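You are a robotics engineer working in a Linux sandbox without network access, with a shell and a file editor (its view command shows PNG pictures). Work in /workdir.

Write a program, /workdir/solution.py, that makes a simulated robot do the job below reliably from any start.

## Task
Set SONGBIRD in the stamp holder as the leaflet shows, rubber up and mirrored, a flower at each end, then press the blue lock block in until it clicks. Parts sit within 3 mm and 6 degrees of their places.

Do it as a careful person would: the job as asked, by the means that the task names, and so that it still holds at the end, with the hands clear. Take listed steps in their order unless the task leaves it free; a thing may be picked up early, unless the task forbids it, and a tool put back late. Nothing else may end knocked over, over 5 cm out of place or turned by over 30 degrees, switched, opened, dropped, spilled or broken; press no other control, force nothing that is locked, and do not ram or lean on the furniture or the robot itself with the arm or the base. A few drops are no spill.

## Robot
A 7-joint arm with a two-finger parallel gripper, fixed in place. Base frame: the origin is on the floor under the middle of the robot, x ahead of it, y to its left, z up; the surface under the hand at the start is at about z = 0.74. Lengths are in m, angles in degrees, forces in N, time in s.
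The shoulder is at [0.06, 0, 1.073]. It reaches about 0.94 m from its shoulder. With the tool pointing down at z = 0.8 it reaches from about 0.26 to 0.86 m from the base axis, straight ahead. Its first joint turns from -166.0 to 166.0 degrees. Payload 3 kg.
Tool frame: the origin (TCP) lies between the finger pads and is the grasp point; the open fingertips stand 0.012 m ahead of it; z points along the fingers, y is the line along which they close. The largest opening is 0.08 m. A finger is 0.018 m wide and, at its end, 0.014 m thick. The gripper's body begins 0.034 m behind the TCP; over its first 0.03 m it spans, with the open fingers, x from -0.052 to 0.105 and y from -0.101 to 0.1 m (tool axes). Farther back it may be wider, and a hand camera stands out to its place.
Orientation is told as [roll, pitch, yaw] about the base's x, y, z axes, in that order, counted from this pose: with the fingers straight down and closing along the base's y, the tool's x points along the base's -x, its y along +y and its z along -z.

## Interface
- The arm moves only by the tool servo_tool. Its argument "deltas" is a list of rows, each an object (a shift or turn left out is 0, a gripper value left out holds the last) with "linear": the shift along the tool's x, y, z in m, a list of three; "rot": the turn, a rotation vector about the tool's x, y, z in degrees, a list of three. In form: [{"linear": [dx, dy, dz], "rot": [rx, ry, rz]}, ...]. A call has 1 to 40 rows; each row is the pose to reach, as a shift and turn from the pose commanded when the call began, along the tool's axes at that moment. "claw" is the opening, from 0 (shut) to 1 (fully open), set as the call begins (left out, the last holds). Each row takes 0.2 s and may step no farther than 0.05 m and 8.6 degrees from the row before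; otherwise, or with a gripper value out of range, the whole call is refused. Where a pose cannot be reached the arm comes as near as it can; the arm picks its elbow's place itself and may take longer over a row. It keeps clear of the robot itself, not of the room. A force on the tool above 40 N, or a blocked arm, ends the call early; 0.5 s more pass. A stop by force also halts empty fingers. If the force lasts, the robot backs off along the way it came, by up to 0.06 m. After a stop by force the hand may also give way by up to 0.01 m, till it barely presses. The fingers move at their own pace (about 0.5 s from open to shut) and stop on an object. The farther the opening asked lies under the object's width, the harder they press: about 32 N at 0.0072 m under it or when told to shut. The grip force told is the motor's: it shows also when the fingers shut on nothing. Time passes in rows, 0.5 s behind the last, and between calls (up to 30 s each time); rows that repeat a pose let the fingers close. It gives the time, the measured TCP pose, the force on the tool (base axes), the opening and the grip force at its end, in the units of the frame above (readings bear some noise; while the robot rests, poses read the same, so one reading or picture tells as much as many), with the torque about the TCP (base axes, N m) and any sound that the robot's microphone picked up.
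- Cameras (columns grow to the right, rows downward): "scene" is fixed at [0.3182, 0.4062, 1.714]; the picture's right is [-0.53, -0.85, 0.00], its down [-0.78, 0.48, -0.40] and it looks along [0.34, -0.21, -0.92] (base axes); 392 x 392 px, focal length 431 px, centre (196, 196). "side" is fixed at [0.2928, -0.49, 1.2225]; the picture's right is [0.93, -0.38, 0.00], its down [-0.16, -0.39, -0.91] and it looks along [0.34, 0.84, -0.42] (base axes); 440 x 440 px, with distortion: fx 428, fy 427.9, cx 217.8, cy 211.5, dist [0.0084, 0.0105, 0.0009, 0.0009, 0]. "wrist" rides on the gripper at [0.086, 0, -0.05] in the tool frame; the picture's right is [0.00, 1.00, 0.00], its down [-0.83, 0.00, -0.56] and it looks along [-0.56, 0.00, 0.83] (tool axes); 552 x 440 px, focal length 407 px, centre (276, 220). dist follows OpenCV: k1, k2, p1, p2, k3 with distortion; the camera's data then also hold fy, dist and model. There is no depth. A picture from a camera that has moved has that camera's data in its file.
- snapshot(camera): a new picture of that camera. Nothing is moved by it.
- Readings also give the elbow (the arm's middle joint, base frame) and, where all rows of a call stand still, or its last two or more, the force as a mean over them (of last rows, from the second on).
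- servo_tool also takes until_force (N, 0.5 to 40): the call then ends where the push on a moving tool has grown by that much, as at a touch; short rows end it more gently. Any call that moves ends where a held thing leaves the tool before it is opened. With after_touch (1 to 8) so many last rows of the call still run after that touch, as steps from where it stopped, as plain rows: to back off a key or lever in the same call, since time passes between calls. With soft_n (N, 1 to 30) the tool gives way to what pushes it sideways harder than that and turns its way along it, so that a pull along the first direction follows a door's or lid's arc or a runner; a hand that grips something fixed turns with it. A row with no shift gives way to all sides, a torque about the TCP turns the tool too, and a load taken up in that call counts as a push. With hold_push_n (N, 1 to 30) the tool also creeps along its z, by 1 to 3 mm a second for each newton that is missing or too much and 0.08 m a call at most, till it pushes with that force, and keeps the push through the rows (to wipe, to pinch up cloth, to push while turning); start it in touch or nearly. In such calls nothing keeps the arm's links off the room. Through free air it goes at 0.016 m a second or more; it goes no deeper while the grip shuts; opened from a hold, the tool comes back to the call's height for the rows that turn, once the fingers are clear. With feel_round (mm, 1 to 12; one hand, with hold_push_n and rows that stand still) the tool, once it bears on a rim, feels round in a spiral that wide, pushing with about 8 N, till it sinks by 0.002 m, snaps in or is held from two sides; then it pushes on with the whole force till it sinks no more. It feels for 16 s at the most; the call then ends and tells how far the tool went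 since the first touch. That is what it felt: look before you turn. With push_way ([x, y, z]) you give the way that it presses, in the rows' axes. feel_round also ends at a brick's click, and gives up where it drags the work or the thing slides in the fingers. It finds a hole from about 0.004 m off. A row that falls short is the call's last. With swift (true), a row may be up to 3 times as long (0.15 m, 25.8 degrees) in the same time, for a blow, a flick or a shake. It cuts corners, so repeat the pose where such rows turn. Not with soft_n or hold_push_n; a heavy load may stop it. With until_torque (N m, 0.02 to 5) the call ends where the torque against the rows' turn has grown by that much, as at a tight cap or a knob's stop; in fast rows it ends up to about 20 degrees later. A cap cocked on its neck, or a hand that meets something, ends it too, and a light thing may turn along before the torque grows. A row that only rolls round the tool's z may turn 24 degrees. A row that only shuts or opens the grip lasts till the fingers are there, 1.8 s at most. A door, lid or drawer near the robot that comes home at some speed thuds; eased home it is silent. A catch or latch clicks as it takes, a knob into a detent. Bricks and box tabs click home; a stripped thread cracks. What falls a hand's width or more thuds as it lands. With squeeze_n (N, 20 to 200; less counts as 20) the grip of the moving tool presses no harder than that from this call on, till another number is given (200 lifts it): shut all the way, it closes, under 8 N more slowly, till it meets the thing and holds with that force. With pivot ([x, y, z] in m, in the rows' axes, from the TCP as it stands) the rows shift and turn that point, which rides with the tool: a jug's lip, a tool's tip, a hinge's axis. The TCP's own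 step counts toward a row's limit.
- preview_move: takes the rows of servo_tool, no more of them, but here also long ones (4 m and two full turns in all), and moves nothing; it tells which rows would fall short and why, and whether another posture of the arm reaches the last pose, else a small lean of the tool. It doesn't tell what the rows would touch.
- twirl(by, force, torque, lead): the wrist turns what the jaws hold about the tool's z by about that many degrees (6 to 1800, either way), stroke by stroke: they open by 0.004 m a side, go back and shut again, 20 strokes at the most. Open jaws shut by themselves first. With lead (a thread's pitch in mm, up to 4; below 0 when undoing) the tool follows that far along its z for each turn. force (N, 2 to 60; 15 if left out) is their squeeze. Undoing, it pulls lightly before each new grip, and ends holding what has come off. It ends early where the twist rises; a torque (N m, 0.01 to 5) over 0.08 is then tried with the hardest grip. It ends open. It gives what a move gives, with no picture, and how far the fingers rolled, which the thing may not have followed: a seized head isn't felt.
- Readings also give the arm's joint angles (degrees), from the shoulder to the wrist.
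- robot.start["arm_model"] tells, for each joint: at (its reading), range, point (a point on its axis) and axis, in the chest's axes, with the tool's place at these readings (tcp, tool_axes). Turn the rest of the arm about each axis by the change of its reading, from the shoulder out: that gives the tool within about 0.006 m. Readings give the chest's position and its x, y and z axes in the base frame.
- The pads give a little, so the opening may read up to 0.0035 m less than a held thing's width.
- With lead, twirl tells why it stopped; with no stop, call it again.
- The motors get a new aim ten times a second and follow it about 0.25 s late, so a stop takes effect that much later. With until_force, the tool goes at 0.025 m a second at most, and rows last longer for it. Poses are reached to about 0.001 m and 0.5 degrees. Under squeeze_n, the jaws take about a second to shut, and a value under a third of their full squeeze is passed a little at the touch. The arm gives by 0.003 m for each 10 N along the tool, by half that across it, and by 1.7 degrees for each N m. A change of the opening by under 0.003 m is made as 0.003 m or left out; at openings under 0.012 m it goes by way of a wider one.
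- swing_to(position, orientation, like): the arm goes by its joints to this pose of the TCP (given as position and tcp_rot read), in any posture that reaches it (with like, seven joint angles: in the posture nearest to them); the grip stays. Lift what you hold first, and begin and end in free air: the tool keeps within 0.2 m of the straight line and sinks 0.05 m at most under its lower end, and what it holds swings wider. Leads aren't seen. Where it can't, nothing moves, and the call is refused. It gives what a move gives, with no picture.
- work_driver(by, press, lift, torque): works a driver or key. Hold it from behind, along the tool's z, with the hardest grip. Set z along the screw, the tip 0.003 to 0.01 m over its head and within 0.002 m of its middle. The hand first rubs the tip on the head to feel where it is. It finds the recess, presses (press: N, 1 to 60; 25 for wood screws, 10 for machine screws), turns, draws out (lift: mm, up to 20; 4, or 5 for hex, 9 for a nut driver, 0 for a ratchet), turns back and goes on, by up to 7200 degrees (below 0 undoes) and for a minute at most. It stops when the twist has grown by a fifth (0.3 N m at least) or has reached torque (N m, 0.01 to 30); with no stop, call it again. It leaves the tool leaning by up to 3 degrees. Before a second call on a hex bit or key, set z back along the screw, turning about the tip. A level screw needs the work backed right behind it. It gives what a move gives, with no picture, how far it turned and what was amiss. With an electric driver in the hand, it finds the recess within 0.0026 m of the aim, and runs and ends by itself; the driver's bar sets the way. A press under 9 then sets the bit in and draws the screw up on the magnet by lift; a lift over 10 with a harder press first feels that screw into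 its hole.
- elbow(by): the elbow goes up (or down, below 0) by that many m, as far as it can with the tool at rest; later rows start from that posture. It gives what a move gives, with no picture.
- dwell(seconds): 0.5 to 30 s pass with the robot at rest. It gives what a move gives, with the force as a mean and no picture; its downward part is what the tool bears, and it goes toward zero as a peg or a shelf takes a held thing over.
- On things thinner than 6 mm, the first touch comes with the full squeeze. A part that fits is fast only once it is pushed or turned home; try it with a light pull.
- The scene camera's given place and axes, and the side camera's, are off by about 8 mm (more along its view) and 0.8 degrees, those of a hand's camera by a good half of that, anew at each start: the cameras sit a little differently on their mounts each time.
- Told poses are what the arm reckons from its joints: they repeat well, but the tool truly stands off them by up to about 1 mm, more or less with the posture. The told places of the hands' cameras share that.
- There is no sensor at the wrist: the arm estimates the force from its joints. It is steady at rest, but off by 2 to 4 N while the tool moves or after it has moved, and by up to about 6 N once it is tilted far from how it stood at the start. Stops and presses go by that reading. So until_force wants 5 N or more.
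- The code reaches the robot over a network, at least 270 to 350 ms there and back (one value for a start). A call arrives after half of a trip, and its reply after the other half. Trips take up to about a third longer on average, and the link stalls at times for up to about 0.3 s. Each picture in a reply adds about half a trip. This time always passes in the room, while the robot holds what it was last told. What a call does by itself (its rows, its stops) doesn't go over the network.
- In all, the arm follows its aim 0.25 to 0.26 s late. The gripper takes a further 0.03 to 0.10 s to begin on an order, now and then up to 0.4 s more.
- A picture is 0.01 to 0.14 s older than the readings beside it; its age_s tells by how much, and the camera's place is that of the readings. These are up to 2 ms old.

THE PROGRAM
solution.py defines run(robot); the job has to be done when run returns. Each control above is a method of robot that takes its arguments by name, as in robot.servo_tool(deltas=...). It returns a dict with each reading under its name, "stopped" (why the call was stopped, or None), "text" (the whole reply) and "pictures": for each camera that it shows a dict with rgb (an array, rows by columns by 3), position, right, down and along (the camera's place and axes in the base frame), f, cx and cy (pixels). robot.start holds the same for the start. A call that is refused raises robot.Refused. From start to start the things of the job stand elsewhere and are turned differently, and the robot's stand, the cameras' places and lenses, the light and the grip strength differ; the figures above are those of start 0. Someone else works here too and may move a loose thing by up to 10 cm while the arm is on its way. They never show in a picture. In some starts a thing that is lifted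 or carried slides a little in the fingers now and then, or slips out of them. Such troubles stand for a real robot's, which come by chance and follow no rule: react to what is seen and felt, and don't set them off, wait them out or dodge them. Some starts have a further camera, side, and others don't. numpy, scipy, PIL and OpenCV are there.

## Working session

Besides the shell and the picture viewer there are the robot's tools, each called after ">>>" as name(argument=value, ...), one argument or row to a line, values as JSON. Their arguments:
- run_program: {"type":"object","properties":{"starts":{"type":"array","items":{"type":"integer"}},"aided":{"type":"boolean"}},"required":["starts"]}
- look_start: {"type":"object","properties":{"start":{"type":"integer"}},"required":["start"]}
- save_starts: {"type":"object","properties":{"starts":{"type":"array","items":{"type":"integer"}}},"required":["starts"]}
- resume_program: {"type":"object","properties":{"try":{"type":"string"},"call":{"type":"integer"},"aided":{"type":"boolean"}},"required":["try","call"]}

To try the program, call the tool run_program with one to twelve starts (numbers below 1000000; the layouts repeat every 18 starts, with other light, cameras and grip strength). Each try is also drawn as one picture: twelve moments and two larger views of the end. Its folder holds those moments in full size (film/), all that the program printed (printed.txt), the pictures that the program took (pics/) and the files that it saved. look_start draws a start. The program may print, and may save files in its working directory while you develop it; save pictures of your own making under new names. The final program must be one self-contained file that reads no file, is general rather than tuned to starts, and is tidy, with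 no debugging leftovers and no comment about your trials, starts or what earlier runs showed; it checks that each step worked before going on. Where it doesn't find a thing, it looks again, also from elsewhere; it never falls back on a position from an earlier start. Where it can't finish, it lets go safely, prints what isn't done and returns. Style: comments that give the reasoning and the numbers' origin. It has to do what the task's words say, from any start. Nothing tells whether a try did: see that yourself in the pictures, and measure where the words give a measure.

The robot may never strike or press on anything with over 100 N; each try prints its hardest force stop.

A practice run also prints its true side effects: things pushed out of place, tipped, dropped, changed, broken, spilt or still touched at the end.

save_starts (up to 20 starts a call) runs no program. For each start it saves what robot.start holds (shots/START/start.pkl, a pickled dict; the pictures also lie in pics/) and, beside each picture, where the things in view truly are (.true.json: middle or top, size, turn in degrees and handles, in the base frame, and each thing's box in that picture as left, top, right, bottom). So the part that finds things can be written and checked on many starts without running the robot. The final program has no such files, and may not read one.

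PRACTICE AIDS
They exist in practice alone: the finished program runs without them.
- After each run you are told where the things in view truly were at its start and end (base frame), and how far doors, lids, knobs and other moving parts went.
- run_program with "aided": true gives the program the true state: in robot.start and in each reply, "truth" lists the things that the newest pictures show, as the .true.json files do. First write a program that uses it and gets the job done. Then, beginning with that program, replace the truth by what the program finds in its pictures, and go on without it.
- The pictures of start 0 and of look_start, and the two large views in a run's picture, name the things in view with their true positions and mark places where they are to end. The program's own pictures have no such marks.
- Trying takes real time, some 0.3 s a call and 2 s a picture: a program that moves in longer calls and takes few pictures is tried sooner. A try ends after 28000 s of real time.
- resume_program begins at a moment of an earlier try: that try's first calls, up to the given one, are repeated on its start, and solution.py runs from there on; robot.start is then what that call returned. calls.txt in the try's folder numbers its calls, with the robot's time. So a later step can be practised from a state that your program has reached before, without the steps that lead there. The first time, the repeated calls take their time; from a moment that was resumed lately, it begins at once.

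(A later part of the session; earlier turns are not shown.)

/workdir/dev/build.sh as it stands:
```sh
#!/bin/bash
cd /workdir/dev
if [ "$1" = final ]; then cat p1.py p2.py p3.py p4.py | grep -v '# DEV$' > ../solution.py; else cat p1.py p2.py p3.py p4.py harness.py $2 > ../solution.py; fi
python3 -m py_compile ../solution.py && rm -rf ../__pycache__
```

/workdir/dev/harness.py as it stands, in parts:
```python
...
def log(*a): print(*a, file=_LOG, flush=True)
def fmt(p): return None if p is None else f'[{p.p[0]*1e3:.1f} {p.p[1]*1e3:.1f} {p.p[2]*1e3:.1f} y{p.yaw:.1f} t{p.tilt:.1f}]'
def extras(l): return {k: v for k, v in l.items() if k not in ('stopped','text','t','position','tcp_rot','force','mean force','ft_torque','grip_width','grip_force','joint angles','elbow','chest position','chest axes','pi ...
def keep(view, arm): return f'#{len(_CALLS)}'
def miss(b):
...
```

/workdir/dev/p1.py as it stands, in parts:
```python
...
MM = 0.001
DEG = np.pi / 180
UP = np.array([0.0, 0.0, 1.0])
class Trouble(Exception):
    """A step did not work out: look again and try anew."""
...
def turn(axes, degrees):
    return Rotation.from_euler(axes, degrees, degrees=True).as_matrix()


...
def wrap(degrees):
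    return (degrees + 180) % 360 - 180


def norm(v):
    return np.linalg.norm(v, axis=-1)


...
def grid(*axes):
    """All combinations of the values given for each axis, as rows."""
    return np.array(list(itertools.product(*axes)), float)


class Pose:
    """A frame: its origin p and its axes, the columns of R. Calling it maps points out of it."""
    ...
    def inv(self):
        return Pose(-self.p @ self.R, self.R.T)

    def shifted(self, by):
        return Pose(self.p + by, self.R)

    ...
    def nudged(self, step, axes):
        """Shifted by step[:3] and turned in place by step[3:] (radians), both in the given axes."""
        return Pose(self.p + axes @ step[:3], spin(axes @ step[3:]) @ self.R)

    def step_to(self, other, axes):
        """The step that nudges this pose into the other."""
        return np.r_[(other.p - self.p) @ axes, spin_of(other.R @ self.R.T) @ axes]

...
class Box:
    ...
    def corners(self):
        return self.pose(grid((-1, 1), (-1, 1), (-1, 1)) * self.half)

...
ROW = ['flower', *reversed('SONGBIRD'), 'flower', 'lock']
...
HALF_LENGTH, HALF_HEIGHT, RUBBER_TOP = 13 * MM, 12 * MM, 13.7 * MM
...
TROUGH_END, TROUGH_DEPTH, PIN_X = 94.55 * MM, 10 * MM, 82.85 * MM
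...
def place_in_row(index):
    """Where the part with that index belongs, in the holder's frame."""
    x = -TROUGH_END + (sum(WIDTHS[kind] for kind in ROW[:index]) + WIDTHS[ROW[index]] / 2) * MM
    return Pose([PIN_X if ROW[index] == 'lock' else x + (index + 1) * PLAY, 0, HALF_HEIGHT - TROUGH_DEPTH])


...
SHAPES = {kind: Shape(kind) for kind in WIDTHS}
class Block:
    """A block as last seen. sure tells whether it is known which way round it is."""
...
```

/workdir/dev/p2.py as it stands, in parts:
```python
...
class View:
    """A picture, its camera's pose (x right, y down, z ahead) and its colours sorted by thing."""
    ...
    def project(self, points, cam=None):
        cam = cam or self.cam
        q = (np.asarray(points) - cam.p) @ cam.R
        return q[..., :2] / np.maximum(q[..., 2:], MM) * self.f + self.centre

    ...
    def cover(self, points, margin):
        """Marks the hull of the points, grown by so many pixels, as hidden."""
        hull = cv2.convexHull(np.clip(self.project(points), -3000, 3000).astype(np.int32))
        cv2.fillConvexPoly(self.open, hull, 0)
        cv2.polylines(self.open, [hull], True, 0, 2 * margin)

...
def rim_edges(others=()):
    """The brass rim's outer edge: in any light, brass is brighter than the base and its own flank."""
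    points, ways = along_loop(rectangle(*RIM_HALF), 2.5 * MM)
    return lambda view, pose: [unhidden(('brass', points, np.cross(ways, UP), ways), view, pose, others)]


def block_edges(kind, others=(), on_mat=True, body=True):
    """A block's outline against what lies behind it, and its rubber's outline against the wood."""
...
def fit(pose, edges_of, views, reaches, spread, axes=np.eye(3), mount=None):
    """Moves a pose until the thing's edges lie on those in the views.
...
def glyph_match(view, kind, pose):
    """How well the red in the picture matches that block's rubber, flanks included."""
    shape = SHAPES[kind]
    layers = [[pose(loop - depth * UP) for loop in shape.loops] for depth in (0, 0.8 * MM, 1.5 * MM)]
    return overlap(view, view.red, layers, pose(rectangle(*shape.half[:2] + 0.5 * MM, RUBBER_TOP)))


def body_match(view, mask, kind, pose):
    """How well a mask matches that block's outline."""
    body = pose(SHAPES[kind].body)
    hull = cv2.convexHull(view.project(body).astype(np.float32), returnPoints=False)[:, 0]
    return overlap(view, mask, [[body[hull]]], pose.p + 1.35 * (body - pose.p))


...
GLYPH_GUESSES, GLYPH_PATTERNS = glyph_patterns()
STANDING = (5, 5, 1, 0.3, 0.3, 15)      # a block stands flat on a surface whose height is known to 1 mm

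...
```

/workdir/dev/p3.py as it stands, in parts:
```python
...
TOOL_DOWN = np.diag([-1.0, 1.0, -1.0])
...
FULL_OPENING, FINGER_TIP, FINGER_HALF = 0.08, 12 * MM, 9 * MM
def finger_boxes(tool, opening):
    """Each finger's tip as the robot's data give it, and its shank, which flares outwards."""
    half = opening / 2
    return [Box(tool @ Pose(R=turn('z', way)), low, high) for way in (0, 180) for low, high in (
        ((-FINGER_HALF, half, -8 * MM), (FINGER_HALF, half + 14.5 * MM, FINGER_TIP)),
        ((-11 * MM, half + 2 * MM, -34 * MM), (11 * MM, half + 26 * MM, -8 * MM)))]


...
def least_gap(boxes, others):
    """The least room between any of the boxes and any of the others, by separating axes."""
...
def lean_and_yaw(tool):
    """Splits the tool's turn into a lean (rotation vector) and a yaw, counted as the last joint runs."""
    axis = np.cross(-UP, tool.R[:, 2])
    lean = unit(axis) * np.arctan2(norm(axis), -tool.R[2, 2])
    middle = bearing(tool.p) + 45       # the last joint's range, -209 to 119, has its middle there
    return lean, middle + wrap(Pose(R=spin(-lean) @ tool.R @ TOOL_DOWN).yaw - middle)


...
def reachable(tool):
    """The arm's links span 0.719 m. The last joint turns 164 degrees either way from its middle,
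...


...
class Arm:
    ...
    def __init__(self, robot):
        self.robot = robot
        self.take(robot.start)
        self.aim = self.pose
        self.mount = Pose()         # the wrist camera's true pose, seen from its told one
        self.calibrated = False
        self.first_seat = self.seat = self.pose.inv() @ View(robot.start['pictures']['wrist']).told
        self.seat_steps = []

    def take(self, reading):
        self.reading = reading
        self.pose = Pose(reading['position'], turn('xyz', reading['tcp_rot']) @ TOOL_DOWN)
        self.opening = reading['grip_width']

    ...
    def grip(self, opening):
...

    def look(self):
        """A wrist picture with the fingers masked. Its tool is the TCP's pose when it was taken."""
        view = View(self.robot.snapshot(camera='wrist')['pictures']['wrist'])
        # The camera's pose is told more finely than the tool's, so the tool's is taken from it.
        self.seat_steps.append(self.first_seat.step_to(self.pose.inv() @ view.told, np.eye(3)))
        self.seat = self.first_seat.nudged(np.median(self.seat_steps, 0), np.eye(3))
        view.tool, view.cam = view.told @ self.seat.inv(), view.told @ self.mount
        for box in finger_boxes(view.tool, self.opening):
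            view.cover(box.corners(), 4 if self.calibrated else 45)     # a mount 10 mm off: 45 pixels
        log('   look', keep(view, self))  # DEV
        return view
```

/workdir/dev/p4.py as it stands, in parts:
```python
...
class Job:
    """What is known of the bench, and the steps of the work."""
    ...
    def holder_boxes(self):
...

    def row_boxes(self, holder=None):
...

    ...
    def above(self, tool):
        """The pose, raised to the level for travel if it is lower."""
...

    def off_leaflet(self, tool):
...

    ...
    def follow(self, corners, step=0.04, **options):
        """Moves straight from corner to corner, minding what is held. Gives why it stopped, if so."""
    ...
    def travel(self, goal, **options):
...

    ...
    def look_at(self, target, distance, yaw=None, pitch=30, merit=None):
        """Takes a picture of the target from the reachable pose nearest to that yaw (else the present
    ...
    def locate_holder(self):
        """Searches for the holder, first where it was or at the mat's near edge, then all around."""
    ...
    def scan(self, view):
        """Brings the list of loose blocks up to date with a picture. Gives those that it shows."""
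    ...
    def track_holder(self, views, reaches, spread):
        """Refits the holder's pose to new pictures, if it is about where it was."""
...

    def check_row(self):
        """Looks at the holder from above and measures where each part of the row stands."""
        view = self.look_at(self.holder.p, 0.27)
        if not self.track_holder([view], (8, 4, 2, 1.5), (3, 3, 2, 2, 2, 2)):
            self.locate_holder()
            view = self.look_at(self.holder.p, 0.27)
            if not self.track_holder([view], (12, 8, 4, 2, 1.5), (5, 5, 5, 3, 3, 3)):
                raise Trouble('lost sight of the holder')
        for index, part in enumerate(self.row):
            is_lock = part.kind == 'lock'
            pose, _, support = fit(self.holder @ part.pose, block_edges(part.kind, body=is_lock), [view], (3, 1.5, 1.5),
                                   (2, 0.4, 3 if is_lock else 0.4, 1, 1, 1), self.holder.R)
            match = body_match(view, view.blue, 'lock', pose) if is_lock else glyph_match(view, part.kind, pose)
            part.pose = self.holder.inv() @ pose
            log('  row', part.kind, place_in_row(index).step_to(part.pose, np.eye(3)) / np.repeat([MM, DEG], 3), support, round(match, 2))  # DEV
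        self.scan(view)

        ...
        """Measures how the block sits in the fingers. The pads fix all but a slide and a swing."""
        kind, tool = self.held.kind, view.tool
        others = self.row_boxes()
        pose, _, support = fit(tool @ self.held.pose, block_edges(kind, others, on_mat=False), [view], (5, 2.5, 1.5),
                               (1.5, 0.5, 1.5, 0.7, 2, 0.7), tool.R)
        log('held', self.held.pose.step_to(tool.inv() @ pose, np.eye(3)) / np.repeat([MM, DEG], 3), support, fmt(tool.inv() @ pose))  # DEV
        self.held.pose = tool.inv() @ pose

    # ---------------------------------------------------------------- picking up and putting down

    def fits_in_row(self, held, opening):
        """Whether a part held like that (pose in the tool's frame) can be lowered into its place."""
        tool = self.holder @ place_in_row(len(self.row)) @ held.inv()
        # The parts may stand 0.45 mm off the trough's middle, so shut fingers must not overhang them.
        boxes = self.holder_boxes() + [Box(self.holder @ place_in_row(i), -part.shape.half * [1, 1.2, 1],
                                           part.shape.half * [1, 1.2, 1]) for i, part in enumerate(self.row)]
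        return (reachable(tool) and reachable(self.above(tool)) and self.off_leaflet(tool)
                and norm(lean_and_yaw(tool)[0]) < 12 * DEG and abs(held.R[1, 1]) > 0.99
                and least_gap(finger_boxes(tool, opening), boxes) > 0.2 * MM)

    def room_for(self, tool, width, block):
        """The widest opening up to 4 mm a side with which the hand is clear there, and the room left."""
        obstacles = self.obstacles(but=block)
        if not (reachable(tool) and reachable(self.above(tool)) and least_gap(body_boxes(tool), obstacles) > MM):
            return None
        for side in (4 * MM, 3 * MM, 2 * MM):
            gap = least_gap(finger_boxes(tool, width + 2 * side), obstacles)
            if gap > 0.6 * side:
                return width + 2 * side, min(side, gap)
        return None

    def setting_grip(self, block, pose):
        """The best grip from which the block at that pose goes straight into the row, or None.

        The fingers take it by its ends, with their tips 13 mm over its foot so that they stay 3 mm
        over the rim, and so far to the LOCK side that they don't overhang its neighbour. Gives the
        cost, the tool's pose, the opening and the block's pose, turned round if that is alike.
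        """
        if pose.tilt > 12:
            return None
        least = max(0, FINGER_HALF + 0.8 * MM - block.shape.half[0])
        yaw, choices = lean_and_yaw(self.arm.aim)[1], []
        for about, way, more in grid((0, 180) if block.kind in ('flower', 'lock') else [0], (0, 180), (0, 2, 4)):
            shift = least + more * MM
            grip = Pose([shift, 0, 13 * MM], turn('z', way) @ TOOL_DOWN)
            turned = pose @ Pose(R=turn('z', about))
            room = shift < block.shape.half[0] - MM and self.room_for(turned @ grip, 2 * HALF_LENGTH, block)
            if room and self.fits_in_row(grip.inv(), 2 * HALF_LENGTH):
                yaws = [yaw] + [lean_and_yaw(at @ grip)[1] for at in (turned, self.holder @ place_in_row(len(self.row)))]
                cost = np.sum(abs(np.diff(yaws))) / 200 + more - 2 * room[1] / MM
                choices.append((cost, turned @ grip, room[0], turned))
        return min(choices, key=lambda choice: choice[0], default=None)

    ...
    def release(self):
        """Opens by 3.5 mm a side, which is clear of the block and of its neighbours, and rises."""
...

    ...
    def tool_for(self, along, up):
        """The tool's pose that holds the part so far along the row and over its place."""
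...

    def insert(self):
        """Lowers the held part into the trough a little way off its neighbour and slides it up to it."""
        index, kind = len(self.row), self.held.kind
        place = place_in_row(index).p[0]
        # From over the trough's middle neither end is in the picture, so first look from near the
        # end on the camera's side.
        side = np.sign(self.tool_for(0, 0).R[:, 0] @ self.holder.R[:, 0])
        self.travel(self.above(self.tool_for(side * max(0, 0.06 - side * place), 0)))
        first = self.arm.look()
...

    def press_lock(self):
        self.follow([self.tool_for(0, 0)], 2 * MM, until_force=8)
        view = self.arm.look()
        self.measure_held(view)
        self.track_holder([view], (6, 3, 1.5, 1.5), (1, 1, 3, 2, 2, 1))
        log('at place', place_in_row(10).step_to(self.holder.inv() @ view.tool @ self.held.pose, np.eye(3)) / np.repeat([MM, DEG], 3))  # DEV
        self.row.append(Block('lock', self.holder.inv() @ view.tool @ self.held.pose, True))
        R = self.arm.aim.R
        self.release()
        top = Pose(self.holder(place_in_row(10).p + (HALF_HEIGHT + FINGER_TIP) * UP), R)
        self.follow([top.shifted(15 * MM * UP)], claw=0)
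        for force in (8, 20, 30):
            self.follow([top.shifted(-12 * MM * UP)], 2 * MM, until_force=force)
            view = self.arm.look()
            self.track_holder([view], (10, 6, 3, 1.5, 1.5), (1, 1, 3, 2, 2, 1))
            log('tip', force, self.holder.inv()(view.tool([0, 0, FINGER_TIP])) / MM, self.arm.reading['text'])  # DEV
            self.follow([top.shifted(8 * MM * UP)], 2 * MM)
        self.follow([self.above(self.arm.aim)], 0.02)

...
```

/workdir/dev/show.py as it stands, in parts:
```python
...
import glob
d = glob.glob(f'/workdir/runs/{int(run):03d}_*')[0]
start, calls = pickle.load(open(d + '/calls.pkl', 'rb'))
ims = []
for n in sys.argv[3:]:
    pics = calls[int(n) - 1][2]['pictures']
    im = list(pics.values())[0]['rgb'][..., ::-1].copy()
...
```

View /workdir/v/a.png

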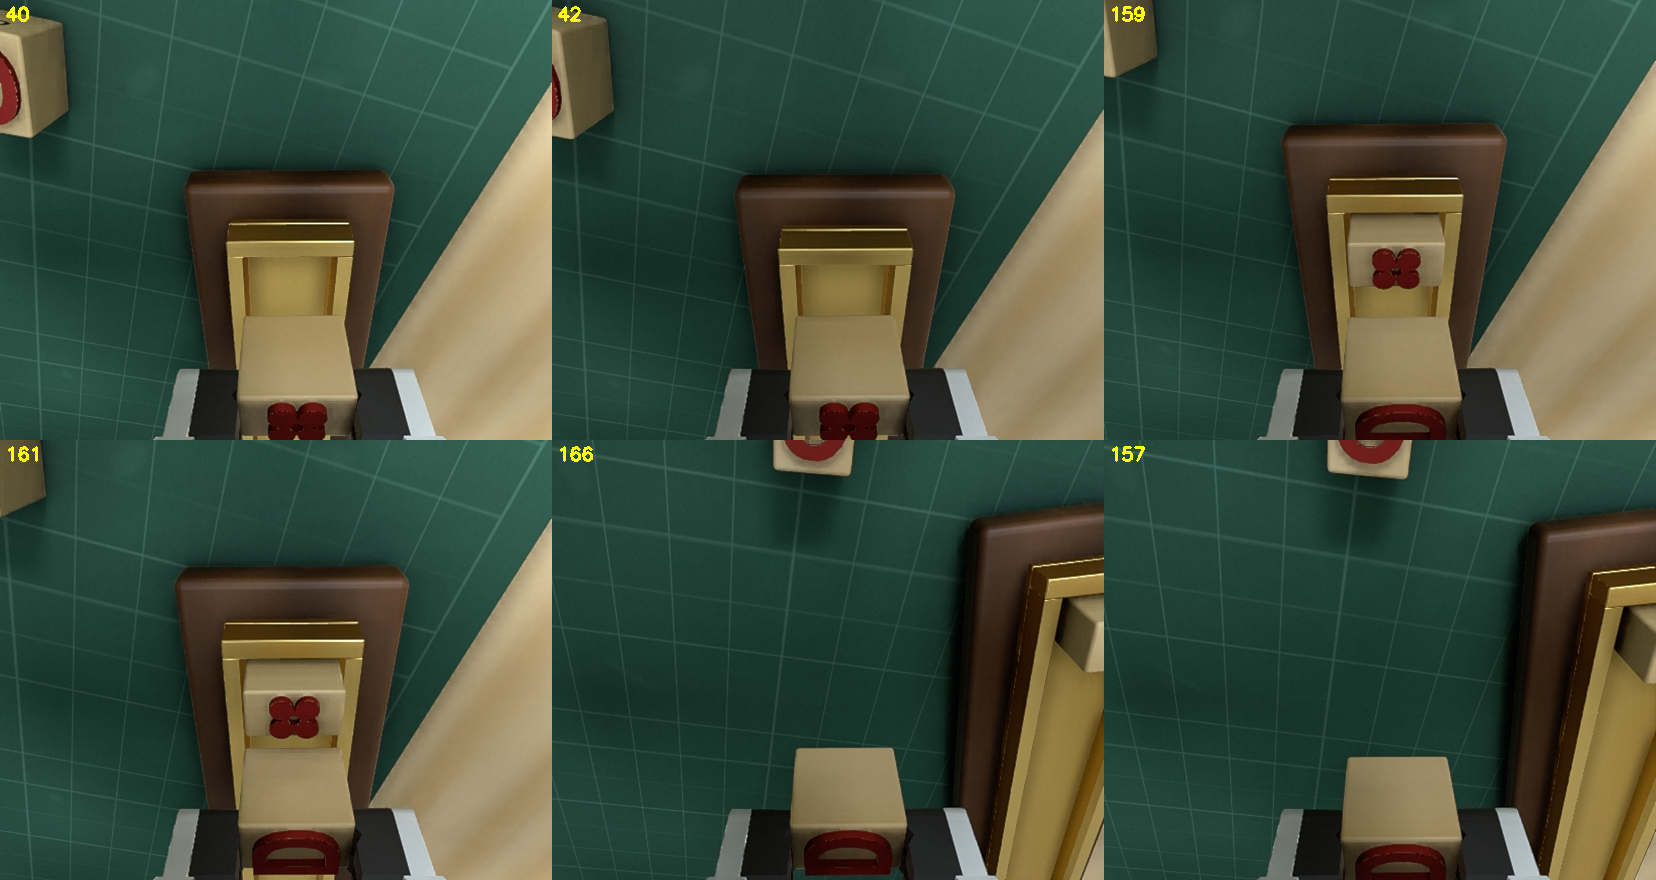

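```bash
cd /workdir/dev; cat > lab.py <<'EOF'
"""offline helpers"""
import pickle, glob, re, sys
src = ''.join(open(f'/workdir/dev/p{i}.py').read() for i in (1, 2, 3, 4))
exec(src)
np.set_printoptions(precision=2, suppress=True, linewidth=220)
def log(*a): print(*a)
def fmt(p): return None if p is None else f'[{p.p[0]*1e3:.1f} {p.p[1]*1e3:.1f} {p.p[2]*1e3:.1f} y{p.yaw:.1f} t{p.tilt:.1f}]'
def miss(b): return fmt(b.pose)
U = np.repeat([MM, DEG], 3)
class Rec:
    def __init__(s, run):
        s.dir = glob.glob(f'/workdir/runs/{int(run):03d}_*')[0]
        s.start, s.calls = pickle.load(open(s.dir + '/calls.pkl', 'rb'))
        s.log = open(s.dir + '/log.txt').read().split('\n')
        m = [l for l in s.log if l.startswith('calibrate')][-1]
        s.mount = Pose().nudged(np.array(re.findall(r'\[([^\]]*)\]', m)[1].split(), float) * U, np.eye(3))
        steps = []; first = None
        for n, k, r in s.calls:
            if n == 'snapshot' and k['camera'] == 'wrist':
                seat = s.pose(r).inv() @ View(r['pictures']['wrist']).told
                first = first or seat; steps.append(first.step_to(seat, np.eye(3)))
                if len(steps) > 20: break
        s.seat = first.nudged(np.median(steps, 0), np.eye(3))
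    def pose(s, r):
        if 'position' not in r:
            i = [id(c[2]) for c in s.calls].index(id(r))
            while 'position' not in s.calls[i][2]: i -= 1
            r = s.calls[i][2]
        s.opening = r['grip_width']
        return Pose(r['position'], turn('xyz', r['tcp_rot']) @ TOOL_DOWN)
    def view(s, n):
        r = s.calls[n - 1][2]; s.pose(r)
        v = View(r['pictures']['wrist']); v.tool, v.cam = v.told @ s.seat.inv(), v.told @ s.mount
        for box in finger_boxes(v.tool, s.opening): v.cover(box.corners(), 4)
        return v
def draw(view, items, crop=None, k=4):
    """items: (edges_of, pose, colour)"""
    im = np.ascontiguousarray(view.rgb[..., ::-1].astype(np.uint8))
    im[view.open == 0] = im[view.open == 0] * 0.75
    im = cv2.resize(im, None, fx=k, fy=k, interpolation=cv2.INTER_CUBIC)
    for edges_of, pose, colour in items:
        for name, pts, outw, ways in edges_of(view, pose):
            if len(pts):
                for u, v in view.project(pose(pts)): cv2.circle(im, (int((u + .5) * k), int((v + .5) * k)), 2, colour, -1)
    return im if crop is None else im[crop[1]*k:crop[3]*k, crop[0]*k:crop[2]*k]
def save(name, ims, cols=None):
    cols = cols or len(ims)
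    ims = list(ims)
    while len(ims) % cols: ims.append(np.zeros_like(ims[0]))
    cv2.imwrite(f'/workdir/v/{name}.png', np.vstack([np.hstack(ims[i:i + cols]) for i in range(0, len(ims), cols)]))
EOF
cat > t2.py <<'EOF'
from lab import *
r = Rec(6)
H = Pose([.5569, .0969, .777], turn('z', 106.6))
ims = []
for n, kind, x, z in ((42, 'flower', 2, 13), (159, 'D', .6, 13.6), (161, 'D', .6, 13.6)):
    v = r.view(n)
    held = Pose([x * MM, 0, z * MM], np.diag([-1, 1, -1.]))
    best = None
    for dx, dz in grid((-3, 0, 3), (-3, 0, 3, 6)):
        p, _, s = fit(v.tool @ held.shifted([dx * MM, 0, dz * MM]), block_edges(kind, on_mat=False), [v], (8, 5, 2.5, 1.5), (3, .5, 3, .7, 2, .7), v.tool.R)
        print(n, dx, dz, held.step_to(v.tool.inv() @ p, np.eye(3)) / U, s)
        if best is None or s.mean() > best[0]: best = s.mean(), p
    p = best[1]
    e = rim_edges([SHAPES[kind].box(p)])
    h, _, s = fit(H, e, [v], (4, 2, 1.5), (1.5, 1.5, 1, .1, .1, .5), H.R)
    print('holder', H.step_to(h, H.R) / U, s)
    ims.append(draw(v, [(block_edges(kind, on_mat=False), p, (255, 255, 0)), (e, h, (255, 0, 255))], (205, 165, 385, 440), 3))
save('a', ims)
EOF
python3 t2.py
```

```text
42 -3.0 -3.0 [-0.31 -0.08 -4.25 -0.02  0.39 -0.01] [0.33 0.18]
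42 -3.0 0.0 [ 0.06 -0.11 -0.07 -0.14  4.34 -0.15] [0.92 0.35]
42 -3.0 3.0 [ 0.11 -0.03  0.39  0.18 -1.46 -0.32] [0.96 0.81]
42 -3.0 6.0 [-2.14 -0.22  2.33  0.45  0.58 -0.29] [0.76 0.5 ]
42 0.0 -3.0 [ 2.28  0.14 -1.99 -0.16  2.51 -0.15] [0.76 0.3 ]
42 0.0 0.0 [ 0.32 -0.04  0.22  0.14 -1.65 -0.29] [0.96 0.81]
42 0.0 3.0 [ 0.27 -0.05  0.26  0.13 -1.61 -0.27] [0.96 0.82]
42 0.0 6.0 [-0.31 -0.06  7.19  0.18 -0.12 -0.11] [0.45 0.09]
42 3.0 -3.0 [ 0.6  -0.05 -0.03  0.08 -1.92 -0.29] [0.96 0.8 ]
42 3.0 0.0 [ 0.46 -0.04  0.1   0.11 -1.77 -0.29] [0.96 0.8 ]
42 3.0 3.0 [ 1.63  0.05  2.61 -0.24  1.26  0.06] [0.33 0.16]
42 3.0 6.0 [-0.12 -0.08  9.39 -0.08 -0.41  0.04] [0.46 0.  ]
holder [-0.18  0.29 -0.01 -0.   -0.   -0.03] [1.]
159 -3.0 -3.0 [-0.11 -0.04 -5.53 -0.09  0.77  0.  ] [0.16 0.58]
159 -3.0 0.0 [-0.05  0.01  0.04 -0.04 -0.86 -0.19] [0.96 0.84]
159 -3.0 3.0 [-0.1   0.01  0.07 -0.04 -0.84 -0.2 ] [0.96 0.84]
159 -3.0 6.0 [-1.8   0.21  5.29 -0.33  9.72  0.17] [0.41 0.2 ]
159 0.0 -3.0 [ 3.85 -0.79 -3.81  0.32  1.53 -0.29] [0.83 0.38]
159 0.0 0.0 [-0.    0.    0.   -0.03 -0.88 -0.18] [0.96 0.84]
159 0.0 3.0 [ 0.13 -0.1   2.25 -0.42  2.67  0.32] [0.53 0.17]
159 0.0 6.0 [ 0.08  0.05  6.31 -0.18  1.58 -0.06] [0.38 0.24]
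159 3.0 -3.0 [ 0.12 -0.02 -0.09 -0.02 -0.94 -0.17] [0.96 0.86]
159 3.0 0.0 [ 0.05 -0.   -0.03 -0.03 -0.89 -0.17] [0.96 0.86]
159 3.0 3.0 [ 0.29  0.02  5.96 -0.33  1.06  0.03] [0.31 0.22]
159 3.0 6.0 [ 7.82 -0.41  2.28 -0.06  3.82 -0.06] [0.32 0.17]
holder [-0.23 -0.12  0.1   0.01 -0.01 -0.11] [1.]
161 -3.0 -3.0 [ 0.12 -0.02 -2.99  0.25  0.24 -0.08] [0.36 0.47]
161 -3.0 0.0 [ 1.67  0.12 -3.08 -0.06  3.46  0.02] [0.22 0.65]
161 -3.0 3.0 [ 0.17 -0.07  2.99  0.05 -1.77 -0.09] [0.7  0.92]
161 -3.0 6.0 [ 0.14 -0.07  3.    0.05 -1.78 -0.08] [0.7  0.92]
161 0.0 -3.0 [ 4.23 -0.87 -4.99  0.24  1.76 -0.23] [0.43 0.47]
161 0.0 0.0 [ 3.3   0.19 -0.42 -0.36  1.18  0.18] [0.7  0.48]
161 0.0 3.0 [ 0.18 -0.08  2.96  0.08 -1.83 -0.08] [0.7 0.9]
161 0.0 6.0 [ 2.4   0.    3.94 -0.78  7.83  0.68] [0.47 0.34]
161 3.0 -3.0 [11.23 -0.88 -8.22 -0.01  4.47 -0.02] [0.52 0.44]
161 3.0 0.0 [ 0.19 -0.08  3.    0.08 -1.7  -0.09] [0.7 0.9]
161 3.0 3.0 [ 7.74  0.13 -1.1  -0.21  2.2  -0.05] [0.17 0.78]
161 3.0 6.0 [-0.09 -0.12  8.41  0.28 -3.49 -0.02] [0.7  0.17]
holder [-0.37 -0.13  0.01  0.   -0.01 -0.07] [1.]
```

View /workdir/v/a.png

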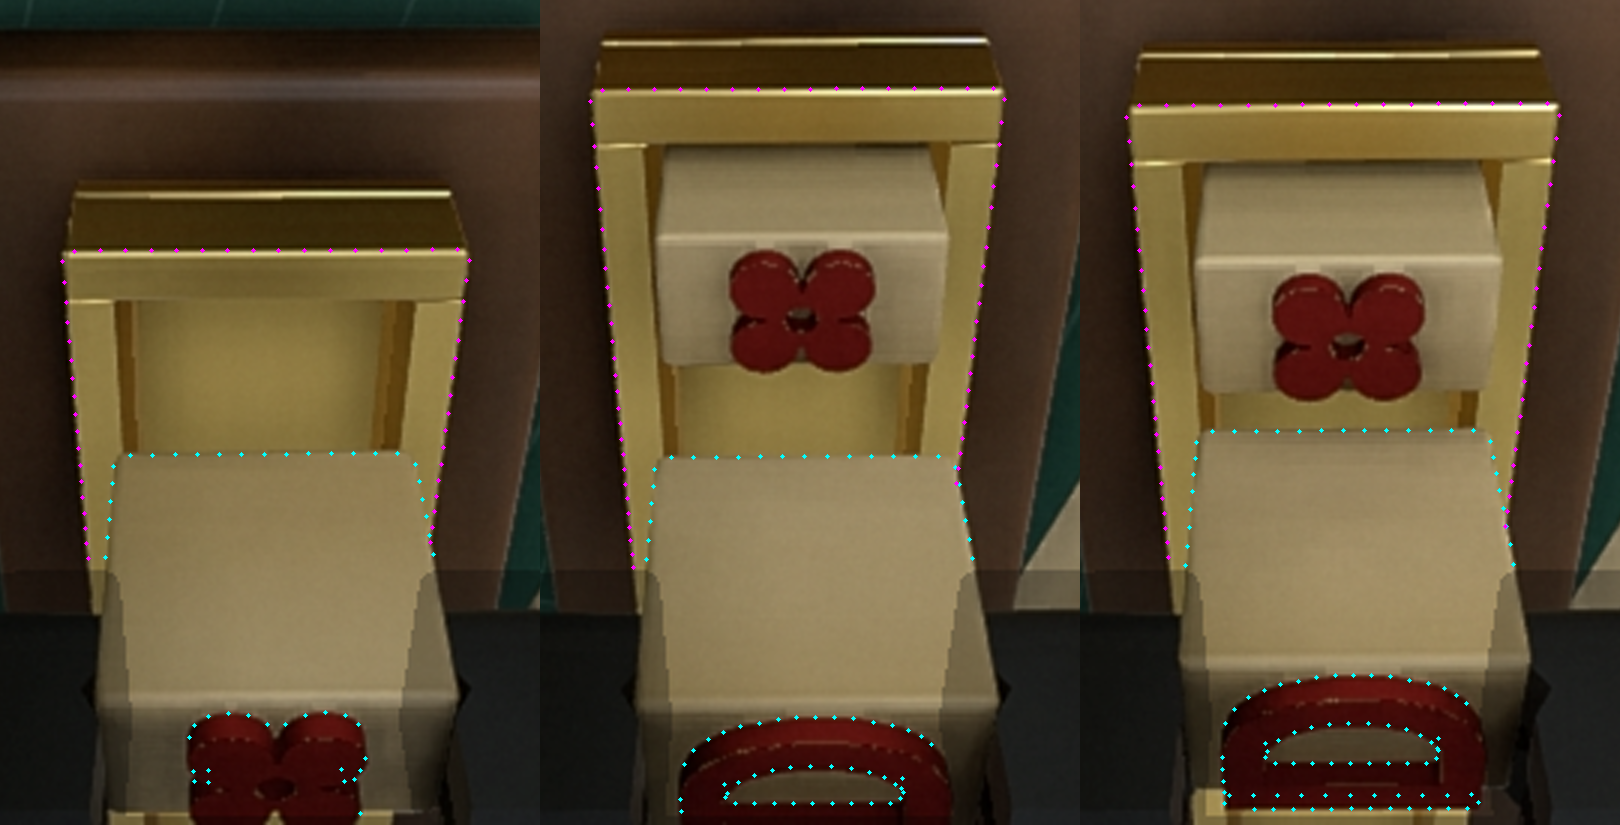

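```bash
cd /workdir/dev; cat > t3.py <<'EOF'
from lab import *
r = Rec(6)
H = Pose([.5569, .0969, .777], turn('z', 106.6))
for n, c in enumerate(r.calls[:330], 1):
    if c[0] != 'snapshot' or c[1]['camera'] != 'wrist': continue
    v = r.view(n)
    t = H.inv() @ v.tool
    if n < 36 or abs(t.p[1]) > .01 or t.p[2] > .07: continue
    e = rim_edges([SHAPES['D'].box(v.tool @ Pose([0, 0, .0145], np.diag([-1, 1, -1.])))])
    h, _, s = fit(H, e, [v], (4, 2, 1.5), (1.5, 1.5, 1, .05, .05, .5), H.R)
    prev = r.pose(r.calls[n - 2][2])
    here = np.array([t.p[0], 0, 0])
    print(n, fmt(t), (H.inv()(h(here)) - here) / MM, round(wrap(h.yaw - H.yaw), 2), s, 'since move', prev.step_to(v.tool, H.R) / U, 'age', c[2]['pictures']['wrist'].get('age_s'))
print(r.calls[39][2].keys(), r.calls[39][2]['pictures']['wrist'].keys())
EOF
python3 t3.py
```

```text
40 [-84.3 -0.4 49.9 y180.0 t179.2] [-0.08 -0.27 -0.  ] -0.02 [0.98] since move [ 0.69 -0.32  0.2  -0.04 -0.04  0.09] age 0.03
42 [-82.3 -0.3 43.6 y180.0 t178.8] [-0.19  0.33 -0.01] -0.02 [0.98] since move [ 0.02  0.5  -0.02  0.07 -0.02 -0.04] age 0.016
60 [-85.4 0.3 50.5 y179.7 t179.2] [-0.26  0.36 -0.25] -0.1 [1.] since move [ 0.   -0.04 -0.08  0.05  0.01 -0.02] age 0.014
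62 [-83.1 0.1 43.7 y179.6 t177.8] [-0.44  0.31 -0.  ] 0.01 [0.98] since move [-0.05  0.42  0.01  0.07 -0.03 -0.06] age 0.047
66 [-83.9 0.1 16.0 y179.6 t177.9] [-0.28 -0.02 -0.1 ] -0.09 [1.] since move [-0.25 -0.12 -0.09  0.   -0.    0.04] age 0.019
79 [-69.8 0.4 52.1 y179.9 t179.5] [-0.44  0.27  0.02] -0.05 [1.] since move [-0.51  0.64  0.15 -0.04 -0.08  0.09] age 0.045
81 [-67.6 0.2 46.0 y179.9 t179.5] [-0.1   0.11  0.01] -0.04 [0.98] since move [ 0.32  0.28  0.05 -0.01  0.02 -0.04] age 0.021
99 [-69.6 -0.0 51.0 y179.9 t179.7] [-0.14  0.17  0.05] -0.1 [1.] since move [-0.03  0.23  0.21  0.01  0.02 -0.04] age 0.028
101 [-68.1 0.7 44.9 y179.8 t179.4] [-0.26  0.27 -0.13] -0.06 [1.] since move [ 0.03  0.42 -0.11  0.06 -0.04 -0.05] age 0.014
119 [-69.9 -0.2 51.4 y179.5 t179.7] [-0.28  0.   -0.08] -0.09 [0.99] since move [ 0.16 -0.21 -0.1  -0.   -0.01  0.  ] age 0.02
121 [-67.3 -0.2 44.1 y179.9 t179.8] [-0.15  0.09 -0.02] -0.09 [0.98] since move [-0.13  0.27  0.01  0.07  0.05 -0.03] age 0.03
139 [-69.6 0.3 51.5 y179.7 t179.7] [-0.3   0.02  0.09] -0.04 [0.98] since move [-0.02 -0.06  0.22  0.03  0.01 -0.04] age 0.026
141 [-67.6 -0.2 46.0 y179.7 t179.4] [-0.29  0.17  0.02] -0.01 [0.98] since move [-0.01  0.36 -0.01  0.07 -0.04 -0.04] age 0.035
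159 [-69.2 0.2 50.7 y179.7 t180.0] [-0.23  0.01  0.1 ] -0.11 [1.] since move [-0.01  0.01  0.28  0.07 -0.06 -0.01] age 0.023
161 [-67.8 -0.2 45.3 y179.7 t179.5] [-0.38 -0.05  0.01] -0.06 [0.98] since move [ 0.07  0.12 -0.18  0.07 -0.02 -0.05] age 0.042
181 [-69.8 0.2 51.0 y179.9 t179.8] [-0.25  0.06 -0.  ] -0.06 [0.98] since move [ 0.3   0.04 -0.02 -0.    0.    0.03] age 0.026
183 [-67.1 0.2 44.5 y179.9 t179.3] [-0.43  0.21  0.06] -0.01 [0.98] since move [-0.38  0.54  0.02  0.07 -0.02  0.01] age 0.035
187 [-70.1 -0.3 16.2 y179.8 t179.5] [-0.62  0.06 -0.02] -0.02 [1.] since move [-0.43  0.21  0.05  0.07 -0.04 -0.06] age 0.016
193 [-232.3 1.5 53.2 y74.3 t179.9] [ 0. -0.  0.] 0.0 [0.] since move [-0.04  0.44 -0.17  0.11  0.13  0.04] age 0.045
198 [-231.8 1.4 51.1 y74.4 t179.9] [0. 0. 0.] 0.0 [0.] since move [-0.25 -0.1   0.1   0.1   0.01 -0.03] age 0.021
200 [-60.6 0.0 52.1 y179.7 t179.6] [-0.18 -0.25  0.09] 0.0 [1.] since move [ 0.11 -0.   -0.19  0.08 -0.01 -0.1 ] age 0.03
202 [-51.3 -0.0 44.9 y179.7 t179.2] [-0.25  0.07 -0.08] -0.0 [0.97] since move [-0.15  0.62  0.05  0.03 -0.04  0.01] age 0.039
220 [-59.5 -0.1 51.6 y179.8 t179.3] [-0.05 -0.08 -0.09] -0.02 [0.99] since move [ 0.32 -0.04 -0.02  0.07 -0.06 -0.01] age 0.029
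222 [-50.7 -0.2 45.5 y179.8 t179.4] [-0.2  -0.02  0.09] -0.04 [0.97] since move [ 0.01  0.27  0.15  0.01 -0.01 -0.01] age 0.015
240 [-60.0 0.1 51.3 y179.8 t179.3] [-0.12 -0.16 -0.07] -0.02 [1.] since move [ 0.24 -0.29  0.03  0.01 -0.03 -0.03] age 0.035
242 [-50.6 -0.1 45.3 y179.8 t179.4] [-0.39  0.02 -0.19] -0.02 [0.97] since move [-0.22  0.23  0.12  0.02  0.01 -0.01] age 0.021
260 [-60.2 -0.4 51.9 y179.9 t179.8] [-0.22 -0.03 -0.2 ] -0.02 [1.] since move [ 0.15  0.11 -0.14  0.09 -0.02 -0.03] age 0.039
262 [-50.7 0.2 45.3 y179.9 t179.8] [-0.26  0.1  -0.21] -0.02 [0.99] since move [ 0.01  0.34 -0.06  0.06 -0.01 -0.03] age 0.038
280 [-59.1 0.3 51.2 y179.9 t179.6] [-0.14 -0.11 -0.06] -0.03 [0.97] since move [ 0.01  0.09  0.05  0.02 -0.01 -0.04] age 0.018
282 [-50.6 0.6 44.7 y179.9 t179.3] [-0.12 -0.09 -0.31] -0.01 [0.99] since move [ 0.22  0.17 -0.13  0.03 -0.02 -0.03] age 0.037
300 [-59.2 -0.4 51.5 y179.6 t180.0] [-0.05 -0.02 -0.08] -0.03 [0.99] since move [ 0.26 -0.   -0.04  0.03 -0.02  0.02] age 0.04
302 [-51.0 0.1 45.5 y-179.9 t179.6] [-0.22 -0.04 -0.15] -0.02 [0.96] since move [-0.03  0.45  0.07 -0.01  0.01  0.02] age 0.036
320 [-59.9 -0.3 51.2 y-180.0 t179.8] [-0.47 -0.04 -0.05] -0.05 [0.99] since move [0.5  0.21 0.15 0.03 0.02 0.02] age 0.032
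322 [-51.1 0.4 44.6 y179.5 t179.3] [-0.18 -0.01 -0.12] -0.03 [0.99] since move [ 0.14  0.3  -0.03  0.09 -0.06  0.  ] age 0.028
dict_keys(['stopped', 'text', 'taken', 'truth', 'pictures']) dict_keys(['position', 'right', 'down', 'along', 'f', 'cx', 'cy', 'age_s', 'rgb'])
```

```bash
cd /workdir/dev; python3 - <<'EOF'
import re
p2 = open('p2.py').read()
p2 = p2.replace("STANDING = (5, 5, 1, 0.3, 0.3, 15)      # a block stands flat on a surface whose height is known to 1 mm",
 "# A block stands flat on a known level. Its size in the picture would tell its height only to 1 %.\nSTANDING = (5, 5, 0.1, 0.1, 0.1, 15)")
open('p2.py', 'w').write(p2)

p4 = open('p4.py').read()
a = p4.index("    def check_row(self):"); b = p4.index("    # ---------------------------------------------------------------- picking up and putting down")
p4 = p4[:a] + '''    def view_holder(self):
        """Two views of the holder, from above and aslant, to which its pose has been fitted."""
        for _ in range(3):
            views = [self.look_at(self.holder.p, 0.27, pitch=pitch) for pitch in (0, 30)]
            if self.track_holder(views, (12, 8, 4, 2, 1.5), (5, 5, 5, 3, 3, 3)):
                return views
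            self.locate_holder()
        raise Trouble('lost sight of the holder')

    def check_row(self):
        """Measures where the holder and each part of the row stand."""
        views = self.view_holder()
        for index, part in enumerate(self.row):
            is_lock = part.kind == 'lock'
            pose, _, support = fit(self.holder @ part.pose, block_edges(part.kind, body=is_lock), views, (4, 2, 1.5),
                                   (2, 1, 2, 0.5, 0.5, 1), self.holder.R)
            match = body_match(views[1], views[1].blue, 'lock', pose) if is_lock else glyph_match(views[1], part.kind, pose)
            part.pose = self.holder.inv() @ pose
            log('  row', part.kind, place_in_row(index).step_to(part.pose, np.eye(3)) / np.repeat([MM, DEG], 3), support, round(match, 2))  # DEV
        self.scan(views[1])

    def measure_held(self, view):
        """Measures how the block sits in the fingers. The pads fix all but a slide and a swing."""
        tool, last = view.tool, self.held.pose
        edges = block_edges(self.held.kind, self.row_boxes(), on_mat=False)
        pose, _, support = fit(tool @ last, edges, [view], (5, 2.5, 1.5), (1, 0.5, 1, 0.2, 0.15, 0.5), tool.R)
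        if support.min() < 0.7:
            guesses = [last.nudged(np.array([x * MM, 0, z * MM, 0, swing * DEG, 0]), np.eye(3))
                       for x, z, swing in grid((0, -3, 3), (0, 2, 4, 6, 8, 10, -2), (0, -10, 10))]
            fits = [fit(tool @ guess, edges, [view], (6, 3, 1.5), (2, 0.5, 2, 0.5, 3, 0.5), tool.R) for guess in guesses]
            best = max(fits, key=lambda found: found[2].prod())
            log('   searched', support, best[2])  # DEV
            if best[2].prod() > support.prod() + 0.1:
                pose, _, support = best
        log('held', last.step_to(tool.inv() @ pose, np.eye(3)) / np.repeat([MM, DEG], 3), support, fmt(tool.inv() @ pose))  # DEV
        self.held.pose = tool.inv() @ pose

''' + p4[b:]

a = p4.index("    def fits_in_row(self"); b = p4.index("    def room_for(self")
p4 = p4[:a] + '''    def overhang(self, held):
        """How far the fingers stand out past the face of a part held like that towards its neighbour."""
        tips = held.inv()(grid((-FINGER_HALF, FINGER_HALF), [0], (-8 * MM, FINGER_TIP)))
        return max(0, -SHAPES[ROW[len(self.row)]].half[0] - tips[:, 0].min()) if self.row else 0

    def fits_in_row(self, held):
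        """Whether a part held like that (pose in the tool's frame) can be lowered into its place."""
        tool = self.holder @ place_in_row(len(self.row)) @ held.inv()
        return (reachable(tool) and reachable(self.above(tool)) and self.off_leaflet(tool)
                and norm(lean_and_yaw(tool)[0]) < 15 * DEG and abs(held.R[1, 1]) > 0.99 and self.overhang(held) < MM
                and least_gap(finger_boxes(tool, 2 * HALF_LENGTH), self.holder_boxes()) > 0.5 * MM)

''' + p4[b:]
p4 = p4.replace("self.fits_in_row(grip.inv(), 2 * HALF_LENGTH)", "self.fits_in_row(grip.inv())")

a = p4.index("    def insert(self):"); b = p4.index("    def press_lock(self):")
p4 = p4[:a] + '''    def sight(self):
        """Measures the held part and the rim in one picture, so that the arm's own error drops out.
        Gives the part's offset from its place, or None if the rim is not where it was."""
        view = self.arm.look()
        self.measure_held(view)
        # So short a piece of the rim says little about the holder's tilt, which is therefore kept.
        if not self.track_holder([view], (8, 4, 2, 1.5), (1.5, 1.5, 1.5, 0.05, 0.05, 0.5)):
            return None
        offset = (self.holder.inv() @ view.tool @ self.held.pose).p - place_in_row(len(self.row)).p
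        log('offset', offset / MM)  # DEV
        return offset

    def insert(self):
        """Lowers the held part into the trough a little way off its neighbour and slides it up to it."""
        index, kind = len(self.row), self.held.kind
        # From over the trough's middle neither end is in the picture, so first look from near the
        # end on the camera's side.
        side = np.sign(self.tool_for(0, 0).R[:, 0] @ self.holder.R[:, 0])
        self.travel(self.above(self.tool_for(side * max(0, 0.06 - side * place_in_row(index).p[0]), 0)))
        if self.sight() is None:
            raise Trouble('the holder is not where it was')
        ahead = max(0, self.row[-1].pose.p[0] - place_in_row(index - 1).p[0]) if self.row else 0
        gap = 0 if kind == 'lock' else ahead + self.overhang(self.held.pose) + 2 * MM
        over = TROUGH_DEPTH + 20 * MM       # 4 mm over the neighbours' rubber
        self.follow([self.above(self.tool_for(gap, 0)), self.tool_for(gap, over)])
        for _ in range(3):
            if self.sight() is None:
                raise Trouble('the holder has moved')
            if not self.fits_in_row(self.held.pose):
                raise Trouble(f'{kind} has slid in the fingers')
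            self.follow([self.tool_for(gap, over)])
            if kind == 'lock':
                return self.press_lock()
            self.follow([self.tool_for(gap, 0.6 * MM)], 3 * MM, until_force=8)
            offset = self.sight()
            if offset is not None and offset[2] < 3 * MM:
                break
            self.follow([self.arm.aim.shifted(15 * MM * UP), self.tool_for(gap, over)], 0.01)
        else:
            raise Trouble(f'{kind} did not go in')
        self.follow([self.tool_for(self.overhang(self.held.pose), 0.6 * MM)], MM)
        self.row.append(Block(kind, place_in_row(index), True))
        self.release()

''' + p4[b:]
open('p4.py', 'w').write(p4)

h = open('harness.py').read()
h = h.replace("def keep(view, arm): return f'#{len(_CALLS)}'", '''_STATES = {}; _JOBS = []
def _pp(p): return None if p is None else (p.p, p.R)
def keep(view, arm):
    j = _JOBS[0]; bl = lambda b: (b.kind, _pp(b.pose), b.sure)
    _STATES[len(_CALLS)] = dict(mat=_pp(j.mat), holder=_pp(j.holder), row=[bl(b) for b in j.row], loose=[bl(b) for b in j.loose], held=j.held and bl(j.held), mount=_pp(arm.mount), seat=_pp(arm.seat))
    return f'#{len(_CALLS)}'
_init = Job.__init__
def _init2(s, r): _JOBS.append(s); _init(s, r)
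Job.__init__ = _init2''')
h += "    pickle.dump(_STATES, open('states.pkl', 'wb'))\n"
open('harness.py', 'w').write(h)
EOF
./build.sh
```

```text
(no output)
```

>>> run_program(
  starts=[17,0],
  aided=true,
)

```text
start 17: the program ran to its end; ended at 320 s after 192 calls; force stops 0; side effects: none; picture: runs/007_start17/film.png
truly, at the start (base frame, m): brass stamp holder middle [0.557, 0.097, 0.763], turned 106.0 degrees; flower block middle [0.619, 0.397, 0.762], turned 164.0 degrees; letter d block middle [0.691, 0.222, 0.762], turned 78.0 degrees; letter r block middle [0.622, -0.125, 0.762], turned 1.0 degrees; letter i block middle [0.723, 0.39, 0.762], turned -87.0 degrees; letter b block middle [0.808, 0.001, 0.762], turned 81.0 degrees; letter g block middle [0.8, -0.16, 0.762], turned -82.0 degrees; letter n block middle [0.632, 0.24, 0.762], turned 1.0 degrees; letter o block middle [0.671, -0.022, 0.762], turned 5.0 degrees; letter s block middle [0.693, 0.329, 0.762], turned -151.0 degrees; flower block middle [0.622, -0.18, 0.762], turned -139.0 degrees; blue lock block middle [0.735, -0.285, 0.761], turned 35.0 degrees
truly, at the end (base frame, m): brass stamp holder middle [0.557, 0.097, 0.763], turned 106.0 degrees; flower block middle [0.581, 0.014, 0.78], turned 106.0 degrees; letter d block middle [0.576, 0.03, 0.78], turned 106.0 degrees; letter r block middle [0.571, 0.047, 0.78], turned 106.0 degrees; letter i block middle [0.567, 0.061, 0.78], turned 106.0 degrees; letter b block middle [0.687, 0.03, 0.758], turned -177.0 degrees; letter g block middle [0.8, -0.16, 0.762], turned -82.0 degrees; letter n block middle [0.632, 0.24, 0.762], turned 1.0 degrees; letter o block middle [0.671, -0.022, 0.762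], turned 5.0 degrees; letter s block middle [0.693, 0.329, 0.762], turned -150.0 degrees; flower block middle [0.622, -0.18, 0.762], turned -139.0 degrees; blue lock block middle [0.735, -0.285, 0.761], turned 35.0 degrees; letter a block middle [0.643, 0.345, 0.762], turned -90.0 degrees; letter t block middle [0.723, 0.45, 0.762], turned -94.0 degrees
B slipped out of the fingers

start 0: the program ran to its end; ended at 930 s after 615 calls; force stops 1, the hardest at 40 N; side effects: none; picture: runs/007_start0/film.png
truly, at the start (base frame, m): brass stamp holder middle [0.534, 0.271, 0.762], turned -125.0 degrees; flower block middle [0.632, 0.567, 0.762], turned 100.0 degrees; letter d block middle [0.75, 0.419, 0.762], turned 171.0 degrees; letter r block middle [0.624, 0.045, 0.762], turned -4.0 degrees; letter i block middle [0.682, 0.53, 0.762], turned 23.0 degrees; letter b block middle [0.796, 0.181, 0.762], turned 118.0 degrees; letter g block middle [0.804, 0.016, 0.762], turned -174.0 degrees; letter n block middle [0.662, 0.384, 0.762], turned -59.0 degrees; letter o block middle [0.643, 0.105, 0.762], turned -89.0 degrees; letter s block middle [0.69, 0.489, 0.762], turned -72.0 degrees; flower block middle [0.665, 0.021, 0.762], turned -79.0 degrees; blue lock block middle [0.684, -0.077, 0.761], turned -13.0 degrees; letter a block middle [0.643, 0.495, 0.762], turned -90.0 degrees; word stamp project board middle [0.673, 0.27, 0.747], turned -90.0 degrees
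truly, at the end (base frame, m): brass stamp holder middle [0.534, 0.272, 0.762], turned -125.0 degrees; flower block middle [0.498, 0.22, 0.778], turned 55.0 degrees; letter d block middle [0.574, 0.329, 0.78], turned -125.0 degrees; letter r block middle [0.564, 0.315, 0.78], turned -125.0 degrees; letter i block middle [0.556, 0.303, 0.78], turned -125.0 degrees; letter b block middle [0.547, 0.291, 0.779], turned -125.0 degrees; letter g block middle [0.537, 0.277, 0.779], turned -125.0 degrees; letter n block middle [0.527, 0.262, 0.779], turned -125.0 degrees; letter o block middle [0.517, 0.248, 0.778], turned -125.0 degrees; letter s block middle [0.507, 0.233, 0.778], turned -125.0 degrees; flower block middle [0.584, 0.342, 0.781], turned -125.0 degrees; blue lock block middle [0.485, 0.204, 0.778], turned 55.0 degrees; word stamp project board middle [0.673, 0.27, 0.747], turned -90.0 degrees; letter a block middle [0.643, 0.495, 0.762], turned -90.0 degrees; letter e block middle [0.723, 0.06, 0.762], turned -89.0 degrees; letter t block middle [0.723, 0.6, 0.762], turned -94.0 degrees
flower has slid in the fingers
flower has slid in the fingers
flower has slid in the fingers
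flower has slid in the fingers
flower has slid in the fingers
flower has slid in the fingers
flower has slid in the fingers
flower is not where it was
flower has slid in the fingers
flower has slid in the fingers
flower has slid in the fingers
lock has slid in the fingers
lock has slid in the fingers
```

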